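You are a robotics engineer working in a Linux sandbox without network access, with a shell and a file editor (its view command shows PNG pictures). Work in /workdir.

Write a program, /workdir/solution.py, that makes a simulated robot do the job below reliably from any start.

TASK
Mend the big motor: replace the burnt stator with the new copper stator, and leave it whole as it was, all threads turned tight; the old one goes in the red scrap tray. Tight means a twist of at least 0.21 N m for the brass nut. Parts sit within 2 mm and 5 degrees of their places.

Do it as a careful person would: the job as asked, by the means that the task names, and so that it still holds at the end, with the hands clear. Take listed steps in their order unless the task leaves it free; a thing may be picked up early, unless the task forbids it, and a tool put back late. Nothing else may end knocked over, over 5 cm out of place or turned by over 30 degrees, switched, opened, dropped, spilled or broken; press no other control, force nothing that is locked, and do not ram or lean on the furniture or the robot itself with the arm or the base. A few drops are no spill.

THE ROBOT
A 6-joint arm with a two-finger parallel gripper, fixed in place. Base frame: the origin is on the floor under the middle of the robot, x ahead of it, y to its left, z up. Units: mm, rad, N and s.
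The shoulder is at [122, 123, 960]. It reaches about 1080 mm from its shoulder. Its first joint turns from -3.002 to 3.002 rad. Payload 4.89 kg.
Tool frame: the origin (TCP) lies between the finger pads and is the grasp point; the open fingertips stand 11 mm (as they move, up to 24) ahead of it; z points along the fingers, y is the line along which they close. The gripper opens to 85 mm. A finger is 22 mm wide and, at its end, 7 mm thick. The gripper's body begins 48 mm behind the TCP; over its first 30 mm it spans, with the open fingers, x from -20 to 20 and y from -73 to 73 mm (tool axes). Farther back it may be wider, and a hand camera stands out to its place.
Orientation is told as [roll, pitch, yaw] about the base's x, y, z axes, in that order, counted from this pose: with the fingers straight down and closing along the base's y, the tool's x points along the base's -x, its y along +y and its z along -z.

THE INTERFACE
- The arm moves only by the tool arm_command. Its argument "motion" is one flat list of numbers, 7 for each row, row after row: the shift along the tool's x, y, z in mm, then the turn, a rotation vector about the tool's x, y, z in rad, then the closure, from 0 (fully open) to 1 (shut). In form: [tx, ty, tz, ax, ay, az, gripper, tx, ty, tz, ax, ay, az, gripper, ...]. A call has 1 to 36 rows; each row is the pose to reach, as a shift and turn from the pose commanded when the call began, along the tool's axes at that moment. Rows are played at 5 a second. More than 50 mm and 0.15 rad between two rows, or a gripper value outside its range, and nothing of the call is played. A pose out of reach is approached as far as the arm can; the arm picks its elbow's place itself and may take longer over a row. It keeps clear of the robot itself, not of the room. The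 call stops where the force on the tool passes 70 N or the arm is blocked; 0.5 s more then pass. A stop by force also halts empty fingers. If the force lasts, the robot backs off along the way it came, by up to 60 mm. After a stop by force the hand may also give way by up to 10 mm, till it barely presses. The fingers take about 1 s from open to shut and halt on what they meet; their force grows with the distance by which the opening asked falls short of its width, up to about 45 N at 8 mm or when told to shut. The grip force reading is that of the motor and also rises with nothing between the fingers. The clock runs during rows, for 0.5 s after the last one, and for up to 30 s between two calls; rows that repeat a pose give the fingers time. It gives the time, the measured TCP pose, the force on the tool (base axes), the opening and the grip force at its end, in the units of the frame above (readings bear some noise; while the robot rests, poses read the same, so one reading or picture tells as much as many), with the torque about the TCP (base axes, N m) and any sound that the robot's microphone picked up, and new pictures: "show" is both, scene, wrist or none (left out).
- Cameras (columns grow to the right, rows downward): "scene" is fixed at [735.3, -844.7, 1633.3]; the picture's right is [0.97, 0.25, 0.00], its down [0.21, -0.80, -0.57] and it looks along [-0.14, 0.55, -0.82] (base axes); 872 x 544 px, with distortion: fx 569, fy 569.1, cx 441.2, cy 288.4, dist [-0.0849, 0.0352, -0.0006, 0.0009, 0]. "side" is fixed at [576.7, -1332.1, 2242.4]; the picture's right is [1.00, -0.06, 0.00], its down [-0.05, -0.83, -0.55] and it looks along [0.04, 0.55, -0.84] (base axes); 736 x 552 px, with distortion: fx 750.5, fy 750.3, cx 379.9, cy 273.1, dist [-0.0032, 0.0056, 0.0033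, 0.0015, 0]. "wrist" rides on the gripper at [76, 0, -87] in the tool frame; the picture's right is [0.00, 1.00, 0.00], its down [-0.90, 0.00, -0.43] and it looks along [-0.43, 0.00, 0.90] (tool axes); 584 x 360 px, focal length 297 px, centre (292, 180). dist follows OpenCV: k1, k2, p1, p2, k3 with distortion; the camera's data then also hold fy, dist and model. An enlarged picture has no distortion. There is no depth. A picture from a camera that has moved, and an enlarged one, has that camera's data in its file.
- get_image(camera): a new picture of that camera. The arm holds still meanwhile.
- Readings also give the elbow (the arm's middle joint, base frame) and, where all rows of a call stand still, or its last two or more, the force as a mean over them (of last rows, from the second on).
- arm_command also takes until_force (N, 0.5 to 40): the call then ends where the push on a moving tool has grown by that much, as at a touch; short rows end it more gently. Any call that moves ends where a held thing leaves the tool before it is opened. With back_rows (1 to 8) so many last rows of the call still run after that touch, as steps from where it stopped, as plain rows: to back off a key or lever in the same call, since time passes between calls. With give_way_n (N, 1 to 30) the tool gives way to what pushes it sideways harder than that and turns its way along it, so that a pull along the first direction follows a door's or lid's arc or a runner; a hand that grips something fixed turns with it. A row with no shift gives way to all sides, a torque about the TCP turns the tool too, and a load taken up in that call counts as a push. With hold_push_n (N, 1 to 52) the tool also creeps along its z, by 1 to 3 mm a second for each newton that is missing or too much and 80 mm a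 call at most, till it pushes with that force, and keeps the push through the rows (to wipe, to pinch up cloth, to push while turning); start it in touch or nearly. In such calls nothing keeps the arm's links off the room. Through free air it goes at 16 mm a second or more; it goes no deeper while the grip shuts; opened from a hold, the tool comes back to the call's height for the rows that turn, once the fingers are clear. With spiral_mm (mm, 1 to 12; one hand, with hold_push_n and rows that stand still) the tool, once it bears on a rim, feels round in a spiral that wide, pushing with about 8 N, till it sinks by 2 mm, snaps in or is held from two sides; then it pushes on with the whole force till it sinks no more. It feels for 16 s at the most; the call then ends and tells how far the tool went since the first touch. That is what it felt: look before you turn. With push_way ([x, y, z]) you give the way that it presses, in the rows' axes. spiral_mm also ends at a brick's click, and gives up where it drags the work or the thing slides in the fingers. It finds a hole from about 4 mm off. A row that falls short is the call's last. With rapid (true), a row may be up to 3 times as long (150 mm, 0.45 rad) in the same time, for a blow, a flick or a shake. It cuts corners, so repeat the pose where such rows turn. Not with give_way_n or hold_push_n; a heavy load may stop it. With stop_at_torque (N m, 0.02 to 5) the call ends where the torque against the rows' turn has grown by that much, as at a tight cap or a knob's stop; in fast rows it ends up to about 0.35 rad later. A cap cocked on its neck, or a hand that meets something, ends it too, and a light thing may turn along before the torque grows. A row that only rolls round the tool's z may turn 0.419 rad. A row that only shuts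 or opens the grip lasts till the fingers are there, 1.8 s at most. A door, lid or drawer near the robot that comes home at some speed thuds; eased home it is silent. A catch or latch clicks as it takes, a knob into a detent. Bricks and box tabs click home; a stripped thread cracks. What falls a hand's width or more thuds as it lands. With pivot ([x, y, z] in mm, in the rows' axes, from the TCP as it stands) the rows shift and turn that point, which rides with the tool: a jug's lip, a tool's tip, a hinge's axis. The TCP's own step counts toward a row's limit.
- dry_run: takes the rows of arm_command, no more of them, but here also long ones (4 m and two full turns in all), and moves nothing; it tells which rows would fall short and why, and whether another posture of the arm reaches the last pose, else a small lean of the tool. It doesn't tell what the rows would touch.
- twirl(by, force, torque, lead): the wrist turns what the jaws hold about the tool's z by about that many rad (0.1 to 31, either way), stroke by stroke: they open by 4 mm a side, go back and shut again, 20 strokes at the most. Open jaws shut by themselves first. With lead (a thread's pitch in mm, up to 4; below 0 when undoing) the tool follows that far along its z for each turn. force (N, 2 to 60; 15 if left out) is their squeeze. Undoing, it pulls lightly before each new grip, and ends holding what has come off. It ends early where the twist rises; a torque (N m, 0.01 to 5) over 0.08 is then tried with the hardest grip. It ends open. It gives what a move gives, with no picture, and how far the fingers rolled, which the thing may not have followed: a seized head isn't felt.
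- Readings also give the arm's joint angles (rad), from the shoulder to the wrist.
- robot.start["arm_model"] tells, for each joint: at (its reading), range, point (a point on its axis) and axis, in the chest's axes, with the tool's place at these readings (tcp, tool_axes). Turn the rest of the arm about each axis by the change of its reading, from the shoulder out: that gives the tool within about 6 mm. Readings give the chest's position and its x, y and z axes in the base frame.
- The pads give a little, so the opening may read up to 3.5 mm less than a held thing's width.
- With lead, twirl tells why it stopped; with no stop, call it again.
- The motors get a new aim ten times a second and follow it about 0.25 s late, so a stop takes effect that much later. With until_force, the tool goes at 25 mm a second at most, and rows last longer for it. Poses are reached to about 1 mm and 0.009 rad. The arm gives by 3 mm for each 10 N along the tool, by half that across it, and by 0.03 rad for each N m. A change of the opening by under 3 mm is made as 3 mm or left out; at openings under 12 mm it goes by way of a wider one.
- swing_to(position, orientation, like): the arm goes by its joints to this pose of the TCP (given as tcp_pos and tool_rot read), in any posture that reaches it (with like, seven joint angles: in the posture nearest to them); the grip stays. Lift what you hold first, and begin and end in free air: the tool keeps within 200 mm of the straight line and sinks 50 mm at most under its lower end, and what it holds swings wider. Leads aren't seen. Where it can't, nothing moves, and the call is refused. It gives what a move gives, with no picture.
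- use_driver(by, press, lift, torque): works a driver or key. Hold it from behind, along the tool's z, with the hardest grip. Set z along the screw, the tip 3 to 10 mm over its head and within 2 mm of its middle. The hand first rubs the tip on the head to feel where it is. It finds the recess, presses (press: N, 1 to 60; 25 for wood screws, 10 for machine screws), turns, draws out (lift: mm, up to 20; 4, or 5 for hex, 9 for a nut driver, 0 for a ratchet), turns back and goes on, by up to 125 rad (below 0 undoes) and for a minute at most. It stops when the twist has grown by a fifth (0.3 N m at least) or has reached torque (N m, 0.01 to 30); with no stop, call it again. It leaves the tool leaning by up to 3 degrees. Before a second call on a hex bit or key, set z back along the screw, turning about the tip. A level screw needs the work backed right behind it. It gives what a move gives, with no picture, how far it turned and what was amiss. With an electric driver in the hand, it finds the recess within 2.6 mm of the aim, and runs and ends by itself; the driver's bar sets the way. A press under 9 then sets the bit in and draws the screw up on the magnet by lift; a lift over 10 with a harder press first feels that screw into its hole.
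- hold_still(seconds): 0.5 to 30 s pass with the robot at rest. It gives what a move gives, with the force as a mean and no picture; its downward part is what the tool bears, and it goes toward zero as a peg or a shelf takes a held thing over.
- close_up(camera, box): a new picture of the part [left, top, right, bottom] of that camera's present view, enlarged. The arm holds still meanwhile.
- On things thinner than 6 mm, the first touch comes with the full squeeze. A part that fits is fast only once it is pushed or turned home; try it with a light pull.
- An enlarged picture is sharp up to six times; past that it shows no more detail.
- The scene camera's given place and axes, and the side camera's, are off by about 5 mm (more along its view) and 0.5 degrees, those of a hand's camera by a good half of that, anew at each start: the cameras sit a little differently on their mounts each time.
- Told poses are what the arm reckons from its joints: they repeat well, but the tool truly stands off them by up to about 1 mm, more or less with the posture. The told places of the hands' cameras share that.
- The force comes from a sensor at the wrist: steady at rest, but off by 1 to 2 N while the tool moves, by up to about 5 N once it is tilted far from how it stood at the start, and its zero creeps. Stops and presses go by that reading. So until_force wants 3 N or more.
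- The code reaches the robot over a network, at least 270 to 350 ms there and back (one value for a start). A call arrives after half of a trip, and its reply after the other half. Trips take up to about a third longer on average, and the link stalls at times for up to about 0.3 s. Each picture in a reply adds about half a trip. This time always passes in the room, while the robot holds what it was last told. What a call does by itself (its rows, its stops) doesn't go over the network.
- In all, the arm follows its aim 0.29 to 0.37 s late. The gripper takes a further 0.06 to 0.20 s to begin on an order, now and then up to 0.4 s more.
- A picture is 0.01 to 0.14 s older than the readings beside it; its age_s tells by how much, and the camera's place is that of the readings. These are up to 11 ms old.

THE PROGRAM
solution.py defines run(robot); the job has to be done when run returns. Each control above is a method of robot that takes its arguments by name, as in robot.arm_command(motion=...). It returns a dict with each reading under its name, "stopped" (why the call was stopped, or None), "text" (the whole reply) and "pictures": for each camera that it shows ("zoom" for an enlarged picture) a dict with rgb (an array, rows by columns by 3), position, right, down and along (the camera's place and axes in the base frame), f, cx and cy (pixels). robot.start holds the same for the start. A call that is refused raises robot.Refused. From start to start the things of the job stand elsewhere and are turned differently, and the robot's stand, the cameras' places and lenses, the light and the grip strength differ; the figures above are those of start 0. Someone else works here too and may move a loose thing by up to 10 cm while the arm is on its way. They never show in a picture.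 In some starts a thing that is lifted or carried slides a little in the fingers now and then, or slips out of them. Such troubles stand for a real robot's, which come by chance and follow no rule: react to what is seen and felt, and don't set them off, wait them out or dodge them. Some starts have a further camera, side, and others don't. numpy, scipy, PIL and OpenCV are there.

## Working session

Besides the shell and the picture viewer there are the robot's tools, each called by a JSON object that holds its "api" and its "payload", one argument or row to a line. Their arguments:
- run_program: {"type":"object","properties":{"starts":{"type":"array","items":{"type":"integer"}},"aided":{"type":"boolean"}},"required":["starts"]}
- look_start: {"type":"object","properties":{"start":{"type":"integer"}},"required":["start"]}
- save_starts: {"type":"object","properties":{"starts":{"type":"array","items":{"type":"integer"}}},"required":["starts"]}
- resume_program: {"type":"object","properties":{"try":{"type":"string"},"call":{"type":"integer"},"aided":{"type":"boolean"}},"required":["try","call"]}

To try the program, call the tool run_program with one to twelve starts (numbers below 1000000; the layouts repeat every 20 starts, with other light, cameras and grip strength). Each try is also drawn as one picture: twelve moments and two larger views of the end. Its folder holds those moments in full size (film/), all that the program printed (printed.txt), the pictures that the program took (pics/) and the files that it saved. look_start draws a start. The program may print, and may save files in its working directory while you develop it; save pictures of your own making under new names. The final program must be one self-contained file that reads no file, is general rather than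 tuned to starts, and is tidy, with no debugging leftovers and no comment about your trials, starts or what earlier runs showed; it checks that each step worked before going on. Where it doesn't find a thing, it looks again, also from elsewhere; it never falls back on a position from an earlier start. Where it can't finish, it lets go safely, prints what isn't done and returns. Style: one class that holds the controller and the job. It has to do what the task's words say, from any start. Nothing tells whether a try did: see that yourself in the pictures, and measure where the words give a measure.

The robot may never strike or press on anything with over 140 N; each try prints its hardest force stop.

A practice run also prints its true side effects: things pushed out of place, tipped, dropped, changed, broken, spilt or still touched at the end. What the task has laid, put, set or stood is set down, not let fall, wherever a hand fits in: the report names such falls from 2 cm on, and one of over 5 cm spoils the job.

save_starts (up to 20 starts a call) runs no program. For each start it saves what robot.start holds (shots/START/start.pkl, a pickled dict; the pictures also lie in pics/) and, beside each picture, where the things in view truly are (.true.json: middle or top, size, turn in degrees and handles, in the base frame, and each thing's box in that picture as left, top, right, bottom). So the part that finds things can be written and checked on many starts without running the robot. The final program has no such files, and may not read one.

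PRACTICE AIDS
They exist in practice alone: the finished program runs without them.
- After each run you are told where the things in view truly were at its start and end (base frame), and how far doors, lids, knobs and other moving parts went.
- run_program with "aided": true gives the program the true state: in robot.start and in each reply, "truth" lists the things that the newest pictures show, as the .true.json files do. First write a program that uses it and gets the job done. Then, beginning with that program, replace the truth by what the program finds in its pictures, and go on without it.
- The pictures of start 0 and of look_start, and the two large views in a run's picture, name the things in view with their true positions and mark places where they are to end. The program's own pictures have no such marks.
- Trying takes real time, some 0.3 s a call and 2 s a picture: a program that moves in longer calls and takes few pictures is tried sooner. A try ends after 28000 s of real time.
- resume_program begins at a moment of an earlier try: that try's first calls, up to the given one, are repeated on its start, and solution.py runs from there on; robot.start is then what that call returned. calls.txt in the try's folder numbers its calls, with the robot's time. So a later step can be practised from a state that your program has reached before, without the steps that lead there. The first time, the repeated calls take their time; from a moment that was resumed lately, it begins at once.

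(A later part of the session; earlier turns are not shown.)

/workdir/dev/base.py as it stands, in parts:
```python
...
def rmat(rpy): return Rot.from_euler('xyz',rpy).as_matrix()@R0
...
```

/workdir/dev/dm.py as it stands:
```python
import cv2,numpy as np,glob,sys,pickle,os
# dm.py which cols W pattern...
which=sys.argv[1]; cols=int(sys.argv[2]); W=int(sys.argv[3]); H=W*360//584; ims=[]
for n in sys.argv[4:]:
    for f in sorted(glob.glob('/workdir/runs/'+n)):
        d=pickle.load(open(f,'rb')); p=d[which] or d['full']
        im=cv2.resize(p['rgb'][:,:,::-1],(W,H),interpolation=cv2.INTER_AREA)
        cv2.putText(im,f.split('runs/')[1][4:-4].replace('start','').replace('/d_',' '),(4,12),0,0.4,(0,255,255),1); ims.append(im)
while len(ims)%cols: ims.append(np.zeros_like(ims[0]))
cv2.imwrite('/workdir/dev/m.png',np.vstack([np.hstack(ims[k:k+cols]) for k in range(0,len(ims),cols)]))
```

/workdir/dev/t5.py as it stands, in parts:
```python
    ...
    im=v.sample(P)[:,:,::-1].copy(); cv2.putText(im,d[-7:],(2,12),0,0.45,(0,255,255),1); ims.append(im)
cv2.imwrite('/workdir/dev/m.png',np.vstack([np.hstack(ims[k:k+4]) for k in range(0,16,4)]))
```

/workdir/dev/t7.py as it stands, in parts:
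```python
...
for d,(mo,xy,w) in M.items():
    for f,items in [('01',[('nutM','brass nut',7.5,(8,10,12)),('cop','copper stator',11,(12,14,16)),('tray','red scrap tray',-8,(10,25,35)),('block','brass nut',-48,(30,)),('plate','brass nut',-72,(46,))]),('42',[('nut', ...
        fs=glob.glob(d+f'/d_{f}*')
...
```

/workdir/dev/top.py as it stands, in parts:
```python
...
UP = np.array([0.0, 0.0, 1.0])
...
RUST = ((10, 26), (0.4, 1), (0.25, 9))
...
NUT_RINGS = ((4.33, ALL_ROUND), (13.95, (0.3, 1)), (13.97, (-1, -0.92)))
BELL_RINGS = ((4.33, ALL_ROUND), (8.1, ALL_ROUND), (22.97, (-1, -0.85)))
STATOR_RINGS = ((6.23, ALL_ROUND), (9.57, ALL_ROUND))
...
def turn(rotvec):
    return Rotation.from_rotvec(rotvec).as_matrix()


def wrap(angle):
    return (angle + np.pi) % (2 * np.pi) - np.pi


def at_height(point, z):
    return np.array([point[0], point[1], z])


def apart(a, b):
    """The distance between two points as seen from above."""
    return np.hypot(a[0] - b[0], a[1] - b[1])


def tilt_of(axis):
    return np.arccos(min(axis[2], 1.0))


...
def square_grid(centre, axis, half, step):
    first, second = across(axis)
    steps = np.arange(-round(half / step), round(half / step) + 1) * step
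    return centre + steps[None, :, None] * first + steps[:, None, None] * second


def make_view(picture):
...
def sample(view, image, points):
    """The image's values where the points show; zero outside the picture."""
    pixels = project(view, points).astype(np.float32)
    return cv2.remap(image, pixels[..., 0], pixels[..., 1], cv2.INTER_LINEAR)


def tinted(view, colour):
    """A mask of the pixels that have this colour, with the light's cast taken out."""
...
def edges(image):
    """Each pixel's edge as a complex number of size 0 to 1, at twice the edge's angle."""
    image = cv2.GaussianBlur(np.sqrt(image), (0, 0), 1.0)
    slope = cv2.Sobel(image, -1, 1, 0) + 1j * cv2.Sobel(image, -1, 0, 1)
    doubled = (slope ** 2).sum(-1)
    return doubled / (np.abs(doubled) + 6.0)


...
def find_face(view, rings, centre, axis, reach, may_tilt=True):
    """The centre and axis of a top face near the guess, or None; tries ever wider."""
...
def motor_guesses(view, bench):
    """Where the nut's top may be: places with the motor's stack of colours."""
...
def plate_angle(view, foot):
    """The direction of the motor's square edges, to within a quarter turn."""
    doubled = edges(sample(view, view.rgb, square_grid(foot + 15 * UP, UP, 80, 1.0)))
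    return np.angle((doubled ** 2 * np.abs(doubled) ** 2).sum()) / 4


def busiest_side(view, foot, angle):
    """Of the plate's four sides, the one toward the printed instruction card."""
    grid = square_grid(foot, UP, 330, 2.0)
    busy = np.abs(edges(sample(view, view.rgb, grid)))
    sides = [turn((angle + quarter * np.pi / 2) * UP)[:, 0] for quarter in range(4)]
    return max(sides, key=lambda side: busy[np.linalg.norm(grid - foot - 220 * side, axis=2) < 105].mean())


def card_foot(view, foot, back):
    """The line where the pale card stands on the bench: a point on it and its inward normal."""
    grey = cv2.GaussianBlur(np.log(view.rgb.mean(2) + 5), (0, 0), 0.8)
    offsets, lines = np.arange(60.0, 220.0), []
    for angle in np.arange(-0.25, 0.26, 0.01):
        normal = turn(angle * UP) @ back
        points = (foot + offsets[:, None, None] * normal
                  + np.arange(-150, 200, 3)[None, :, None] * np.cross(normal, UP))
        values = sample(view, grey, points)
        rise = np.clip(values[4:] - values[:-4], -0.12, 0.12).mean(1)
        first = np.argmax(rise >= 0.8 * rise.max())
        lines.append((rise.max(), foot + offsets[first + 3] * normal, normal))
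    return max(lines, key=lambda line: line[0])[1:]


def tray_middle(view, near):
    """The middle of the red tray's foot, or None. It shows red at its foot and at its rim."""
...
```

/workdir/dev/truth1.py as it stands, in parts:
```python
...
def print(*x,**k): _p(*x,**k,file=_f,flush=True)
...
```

```bash
cd /workdir; cat > dev/u1.py <<'E'
import sys,glob,pickle,json,time; sys.path.insert(0,'/workdir/dev')
from top import *
np.set_printoptions(precision=1,suppress=True,linewidth=170)
for k in range(20):
    s=pickle.load(open(f'/workdir/shots/{k}/start.pkl','rb'))
    T={t['name']:t for t in json.load(open(f'/workdir/shots/{k}/pics/000_scene.true.json'))['things'] if 'centre' in t}
    m=np.array(T['brass nut']['centre']); out=''
    for cam in ('scene','side'):
        if cam not in s['pictures']: continue
        v=make_view(s['pictures'][cam]); t0=time.time(); g=motor_guesses(v,740)
        foot=at_height(g[0],740) if g else at_height(m,740); a=plate_angle(v,foot)
        grid = square_grid(foot, UP, 500, 3.0); rust=sample(v,tinted(v,RUST),grid)
        a=np.pi/4+wrap(4*(a-np.pi/4))/4
        sides = [turn((a + q * np.pi / 2) * UP)[:, 0] for q in range(4)]
        sc=np.array([100*rust[np.linalg.norm(grid - foot - 300 * side, axis=2) < 190].mean() for side in sides])
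        out+=f" | {cam} {[int(apart(x,m)) for x in g][:1]} {np.degrees(a):.0f} {sc}"
    print(k,out)
E
python3 dev/u1.py
```

```text
0  | scene [7] 44 [2. 0. 0. 0.] | side [2] 45 [2.6 0.  0.  0. ]
1  | scene [10] 46 [2.7 0.  0.  0.8] | side [0] 39 [4.1 0.  0.  0.8]
2  | scene [17] 45 [3.5 0.  0.  0. ] | side [5] 41 [2.5 0.  0.  0. ]
3  | scene [17] 41 [2.4 0.  0.  0. ] | side [13] 44 [5.5 0.  0.  0.1]
4  | scene [14] 47 [3.9 0.  0.7 0. ] | side [16] 43 [3.9 0.  0.8 0. ]
5  | scene [9] 45 [3.  0.  0.7 0. ] | side [9] 43 [2.1 0.  0.6 0. ]
6  | scene [15] 49 [3.  0.  0.  1.1] | side [6] 42 [4.1 0.  0.  0.8]
7  | scene [12] 42 [3.6 0.  0.  0.6] | side [3] 44 [2.7 0.  0.  0.7]
8  | scene [12] 38 [3.7 0.  0.  0. ] | side [3] 48 [1.5 0.  0.  1.4]
9  | scene [15] 46 [3.7 0.  0.  0.8] | side [2] 46 [3.8 0.  0.  1.3]
10  | scene [5] 40 [4.1 0.  0.  0. ] | side [9] 39 [3. 0. 0. 0.]
11  | scene [10] 49 [4.6 0.  0.  1.1] | side [17] 41 [4.4 0.  0.  0. ]
12  | scene [10] 43 [3.2 0.  0.6 0.2] | side [5] 43 [2.4 0.  0.7 0.1]
13  | scene [8] 44 [3.2 0.  0.  0.7] | side [3] 38 [2.5 0.  0.  0.7]
14  | scene [3] 44 [3.2 0.  0.7 0. ] | side [15] 39 [2.4 0.  0.4 0. ]
15  | scene [2] 44 [2.3 0.  0.  0.8] | side [7] 47 [4.1 0.  0.  2. ]
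16  | scene [8] 49 [3.8 0.  0.  0.2] | side [17] 45 [2.5 0.  0.  1.3]
17  | scene [26] 39 [2.9 0.  0.7 0. ] | side [7] 47 [3.8 0.  0.7 0.5]
18  | scene [9] 45 [3.2 0.  0.  0. ] | side [2] 45 [2.4 0.  0.  0. ]
19  | scene [5] 48 [3.6 0.  0.  0.7] | side [6] 45 [4.3 0.  0.  0.8]
```

```bash
cd /workdir; python3 - <<'E'
import re
s=open('dev/top.py').read()
a=s.index('def busiest_side'); b=s.index('def card_foot')
s=s[:a]+'''def card_side(views, foot, angle):
    """Of the plate's four sides, the one toward the card that is printed with rust-red motors."""
    grid = square_grid(foot, UP, 500, 3.0)
    printed = sum(sample(view, tinted(view, RUST), grid) for view in views)
    sides = [turn((angle + quarter * np.pi / 2) * UP)[:, 0] for quarter in range(4)]
    return max(sides, key=lambda side: printed[np.linalg.norm(grid - foot - 300 * side, axis=2) < 190].sum())


'''+s[b:]
open('dev/top.py','w').write(s)
E
cat > dev/ds.py <<'E'
import sys,glob,pickle,json,time; sys.path.insert(0,'/workdir/dev')
from top import *
from base import rmat
np.set_printoptions(precision=2,suppress=True,linewidth=170)
M=pickle.load(open('/workdir/dev/mounts.pkl','rb'))
C0=np.array([[0,1,0],[-.9029,0,-.4299],[-.4299,0,.9029]]).T
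def load(d,i,which='zoom'):
    fs=glob.glob(d+f'/d_{i:02d}*')
    if not fs: return None,None
    D=pickle.load(open(fs[0],'rb')); mo=M[d][0]; l=D['last']; R=rmat(l['tool_rot']); C=R@C0
    v=make_view(D[which]); v.origin=l['tcp_pos']+R@[76.3,0,-86.4]+C@mo[:3]; v.axes=C@turn(mo[3:])
    return D,v
U=np.array([1,-1,0])/2**.5; V=np.array([1,1,0])/2**.5
E
cat > dev/u2.py <<'E'
from ds import *
ims=[]
for d,(mo,xy,w) in M.items():
    D,v=load(d,1,'full'); foot=np.r_[xy,740]
    back=turn(np.random.uniform(-.1,.1)*UP)@V
    p,n=card_foot(v,foot,back); T=np.array(D['truth']['red scrap tray']['centre'])
    tr=tray_middle(v,foot); out=f"{d[-7:]} plate {np.degrees(wrap(4*(plate_angle(v,foot)-np.pi/4))/4):.1f} card {(p-foot)@n:.0f} {np.degrees(np.arctan2(n[1],n[0]))-45:.1f} tray {(tr-T)@U:.0f},{(tr-T)@V:.0f}"
    for i in (23,24):
        D2,v2=load(d,i,'full')
        if D2:
            t2=tray_middle(v2,T*[1,1,0]+[0,0,740]); out+=f" held{i} "+('None' if t2 is None else f"{(t2-T)@U:.0f},{(t2-T)@V:.0f}")
    print(out)
    u=np.arange(-280,340,2.); t=np.arange(200,-240,-2.)
    P=foot+u[None,:,None]*U+t[:,None,None]*V
    im=sample(v,v.rgb,P)[:,:,::-1].astype(np.uint8).copy()
    im[np.abs((P-p)@n)<1]=(0,255,0)
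    busy=np.abs(edges(sample(v,v.rgb,P)))
    im[busy>0.35]=(255,0,255)
    im[np.abs((P-p)@n)<1]=(0,255,0)
    ims.append(im)
cv2.imwrite('/workdir/dev/m.png',np.vstack([np.hstack(ims[k:k+4]) for k in range(0,16,4)]))
E
cd dev; python3 u2.py
```

```text
_start1 plate 0.8 card 129 -0.5 tray 1,1 held23 0,-6 held24 0,-20
_start0 plate 1.1 card 135 -1.1 tray -3,1 held23 -1,-4 held24 -1,-18
_start2 plate 0.5 card 118 -1.0 tray 3,0 held23 1,-4 held24 0,-20
_start3 plate 0.8 card 93 0.1 tray -4,2 held23 0,-6 held24 0,-23
_start4 plate -0.3 card 117 5.0 tray -3,2 held23 0,-6 held24 0,-23
_start5 plate 1.0 card 121 -4.4 tray -3,1 held23 0,-3 held24 0,-20
_start8 plate -0.6 card 127 -5.4 tray -4,3 held23 -3,-6 held24 -1,-21
start10 plate 0.4 card 120 0.4 tray -1,0 held23 0,-3 held24 0,-20
start11 plate -0.1 card 119 -2.6 tray -3,5 held23 -1,-4 held24 0,-20
start12 plate 1.3 card 112 0.1 tray -3,1 held23 0,-6 held24 0,-23
start14 plate 1.2 card 122 -4.7 tray -1,2 held23 0,-3 held24 0,-20
start15 plate 1.0 card 119 -6.2 tray -4,3 held23 -1,-4 held24 0,-23
start16 plate 0.4 card 101 1.7 tray -2,4 held23 0,-6 held24 0,-20
start17 plate 1.7 card 120 -3.1 tray -5,5 held23 -1,-4 held24 -1,-21
start18 plate 0.9 card 113 4.9 tray -3,-1 held23 -1,-7 held24 0,-23
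_start9 plate 0.2 card 129 -2.0 tray -4,2 held23 -1,-4 held24 0,-23
```

View /workdir/dev/m.png

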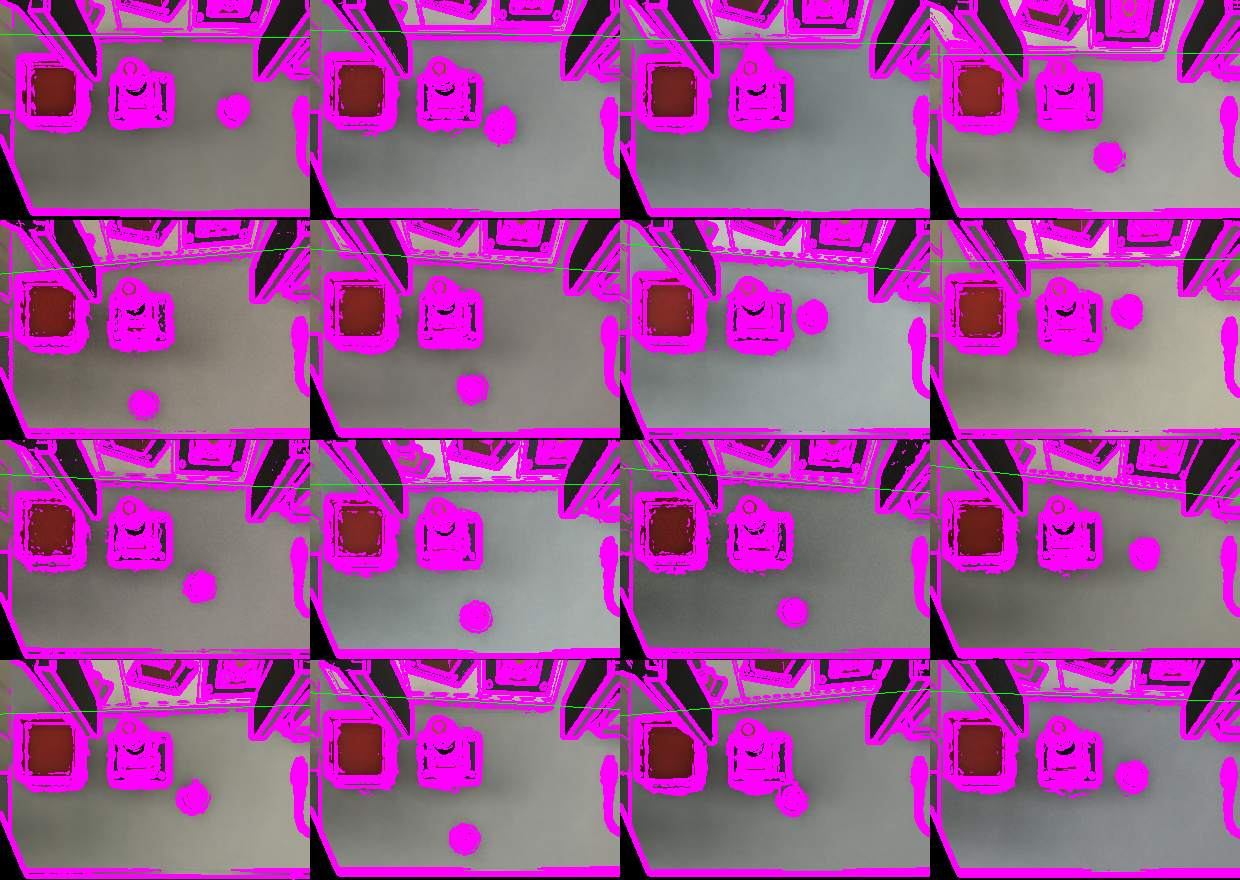

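```bash
cd /workdir/dev; cat > u3.py <<'E'
from ds import *
import top
N={'brass nut':(NUT_RINGS,15),'large motor bell':(BELL_RINGS,31),'copper stator':(STATOR_RINGS,22),'burnt stator':(STATOR_RINGS,22)}
NU,B,C,O=N
qq=[0]; f0=top.fit_rings
def f1(*a):
    r=f0(*a); qq[0]=max(qq[0],r[0]); return r
top.fit_rings=f1
rng=np.random.default_rng(0)
for n,idx in [(NU,(2,3,4,5,6,7,8,9,10,11,43,45,46,47,48,49)),(B,(13,15,16,17,18,35,37,39,40,41)),(O,(20,22,23,24,25)),(C,(27,29,31,32,33))]:
    for i in idx:
        E=[];Q=[];ts=[];tag=None;fails=[]
        for d in M:
            if '012' in d: continue
            D,v=load(d,i)
            if D is None or D['zoom'] is None: continue
            tag=D['tag']; t=D['truth'][n]; c=np.array(t['centre'])+[0,0,N[n][1]/2]
            qq[0]=0; t0=time.time()
            r=find_face(v,N[n][0],c+rng.normal(0,1.5,3),UP,10); ts.append(time.time()-t0); Q.append(qq[0])
            if r is None: fails.append(d[-2:]); continue
            E.append(np.r_[r[0]-c,np.degrees(tilt_of(r[1]))])
        E=np.array(E)
        print(n[:6],i,tag,'q %.2f %.2f'%(min(Q),np.median(Q)),'fail',fails,'dz %.1f+-%.1f max %.1f'%(E[:,2].mean(),E[:,2].std(),abs(E[:,2]).max()),'tilt %.1f max %.1f'%(E[:,3].mean(),E[:,3].max()),'t %.2f %.1f'%(np.median(ts),max(ts)))
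E
python3 u3.py
```

```text
brass  2 cal q 0.89 0.97 fail [] dz 0.0+-0.2 max 0.4 tilt 0.3 max 0.6 t 0.05 0.1
brass  3 cal q 0.92 0.95 fail [] dz -0.1+-0.3 max 0.5 tilt 0.6 max 1.5 t 0.04 0.1
brass  4 cal q 0.93 0.99 fail [] dz 0.1+-0.2 max 0.5 tilt 0.4 max 1.2 t 0.04 0.1
brass  5 cal q 0.88 0.95 fail [] dz -0.1+-0.2 max 0.7 tilt 0.8 max 1.5 t 0.05 0.1
brass  6 cal q 0.93 0.96 fail [] dz -0.1+-0.2 max 0.3 tilt 0.5 max 0.9 t 0.04 0.0
brass  7 cal q 0.89 0.91 fail [] dz -0.2+-0.2 max 0.5 tilt 0.5 max 0.9 t 0.06 0.1
brass  8 lift q 0.80 0.91 fail [] dz 0.4+-0.5 max 1.2 tilt 0.5 max 1.2 t 0.04 0.1
brass  9 carried q 0.91 0.96 fail [] dz 0.5+-0.4 max 1.3 tilt 0.5 max 1.1 t 0.04 0.1
brass  10 low q 0.94 0.96 fail [] dz 0.5+-0.4 max 1.2 tilt 0.7 max 1.4 t 0.05 0.1
brass  11 put q 0.96 0.98 fail [] dz 0.7+-0.3 max 1.2 tilt 0.4 max 0.8 t 0.04 0.1
brass  43 hover q 0.00 0.97 fail ['t2'] dz 0.6+-0.3 max 1.0 tilt 0.3 max 0.7 t 0.04 1.6
brass  45 lift q 0.89 0.96 fail [] dz 0.5+-0.5 max 1.5 tilt 0.4 max 1.1 t 0.04 0.1Traceback (most recent call last):
  File "/workdir/dev/u3.py", line 15, in <module>
    D,v=load(d,i)
        ~~~~^^^^^
  File "/workdir/dev/ds.py", line 11, in load
    v=make_view(D[which]); v.origin=l['tcp_pos']+R@[76.3,0,-86.4]+C@mo[:3]; v.axes=C@turn(mo[3:])
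  File "/workdir/dev/top.py", line 86, in make_view
    axes = np.column_stack([picture[name] for name in ("right", "down", "along")])
                            ~~~~~~~^^^^^^
TypeError: 'NoneType' object is not subscriptable
```

```bash
cd /workdir/dev; sed -i "s/    D=pickle.load(open(fs\[0\],'rb')); mo=M/    D=pickle.load(open(fs[0],'rb'))\n    if D[which] is None: return None,None\n    mo=M/" ds.py; sed -i 's/(2,3,4,5,6,7,8,9,10,11,43,45,46,47,48,49)/(46,47,48,49)/' u3.py; python3 u3.py
```

```text
brass  46 carried q 0.93 0.96 fail [] dz 0.4+-0.5 max 1.5 tilt 0.5 max 0.8 t 0.04 0.0
brass  47 over q 0.91 0.96 fail [] dz 0.2+-0.3 max 0.7 tilt 0.5 max 0.9 t 0.04 0.0
brass  48 in q 0.82 0.95 fail [] dz -0.0+-0.4 max 1.0 tilt 0.5 max 1.1 t 0.04 0.1
brass  49 done q 0.87 0.94 fail [] dz -0.1+-0.4 max 0.7 tilt 0.5 max 0.9 t 0.05 0.1
large  13 hover q 0.56 0.60 fail ['t0', 't2', 't3', 't4', 't8', '10', '11', '12', '14', '15', '16', '17', '18'] dz 0.5+-0.1 max 0.7 tilt 0.3 max 0.4 t 1.00 1.6
large  15 lift q 0.91 0.96 fail [] dz 0.2+-0.5 max 1.1 tilt 0.8 max 2.0 t 0.03 0.1
large  16 carried q 0.93 0.98 fail [] dz 0.4+-0.6 max 1.6 tilt 0.9 max 2.0 t 0.03 0.0
large  17 low q 0.90 0.96 fail [] dz 0.2+-0.4 max 1.0 tilt 0.8 max 1.8 t 0.03 0.0
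large  18 put q 0.94 0.98 fail [] dz -0.4+-0.6 max 2.0 tilt 0.4 max 0.7 t 0.03 0.0
large  35 hover q 0.00 0.98 fail ['t2'] dz -0.6+-0.3 max 1.3 tilt 0.3 max 0.6 t 0.03 0.6
large  37 lift q 0.90 0.96 fail [] dz 0.2+-0.5 max 1.1 tilt 0.4 max 0.7 t 0.03 0.0
large  39 over q 0.89 0.96 fail [] dz 0.4+-0.5 max 1.4 tilt 0.4 max 0.7 t 0.03 0.0
large  40 in q 0.65 0.73 fail [] dz 0.3+-0.6 max 1.6 tilt 0.4 max 0.6 t 0.03 0.1
large  41 on q 0.52 0.63 fail ['t0', 't8', '10', '12', '16', '18'] dz 0.4+-0.7 max 1.5 tilt 0.9 max 1.6 t 0.21 1.0
burnt  20 hover q 0.50 0.57 fail ['t0', 't2', 't3', 't4', 't5', 't8', '10', '11', '14', '15', '16', '17', '18', 't9'] dz -0.3+-0.0 max 0.3 tilt 0.2 max 0.2 t 1.10 1.3
burnt  22 lift q 0.93 0.98 fail [] dz 0.2+-0.4 max 1.0 tilt 0.3 max 0.7 t 0.03 0.0
burnt  23 carried q 0.94 0.97 fail [] dz 0.4+-0.4 max 1.2 tilt 0.3 max 0.7 t 0.03 0.0
burnt  24 low q 0.93 0.97 fail [] dz 0.3+-0.5 max 0.9 tilt 0.4 max 0.7 t 0.03 0.0
burnt  25 put q 0.97 0.98 fail [] dz -0.0+-0.4 max 1.0 tilt 0.3 max 0.6 t 0.03 0.0
copper 27 hover q 0.29 0.97 fail ['t2'] dz -0.1+-0.3 max 0.6 tilt 0.3 max 0.6 t 0.03 1.2
copper 29 lift q 0.93 0.98 fail [] dz 0.3+-0.4 max 0.9 tilt 0.3 max 0.7 t 0.03 0.0
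copper 31 over q 0.96 0.98 fail [] dz 0.3+-0.4 max 1.2 tilt 0.3 max 0.7 t 0.03 0.0
copper 32 in q 0.67 0.72 fail [] dz 0.1+-0.3 max 0.6 tilt 0.4 max 1.1 t 0.03 0.0
copper 33 on q 0.68 0.72 fail [] dz 0.2+-0.5 max 1.5 tilt 0.6 max 1.0 t 0.03 0.0
```

```bash
cd /workdir/dev; python3 dm.py zoom 3 480 '013_start[03]/d_13*' '013_start0/d_41*' '013_start[03]/d_20*' '013_start0/d_33*'
```

```text
(no output)
```

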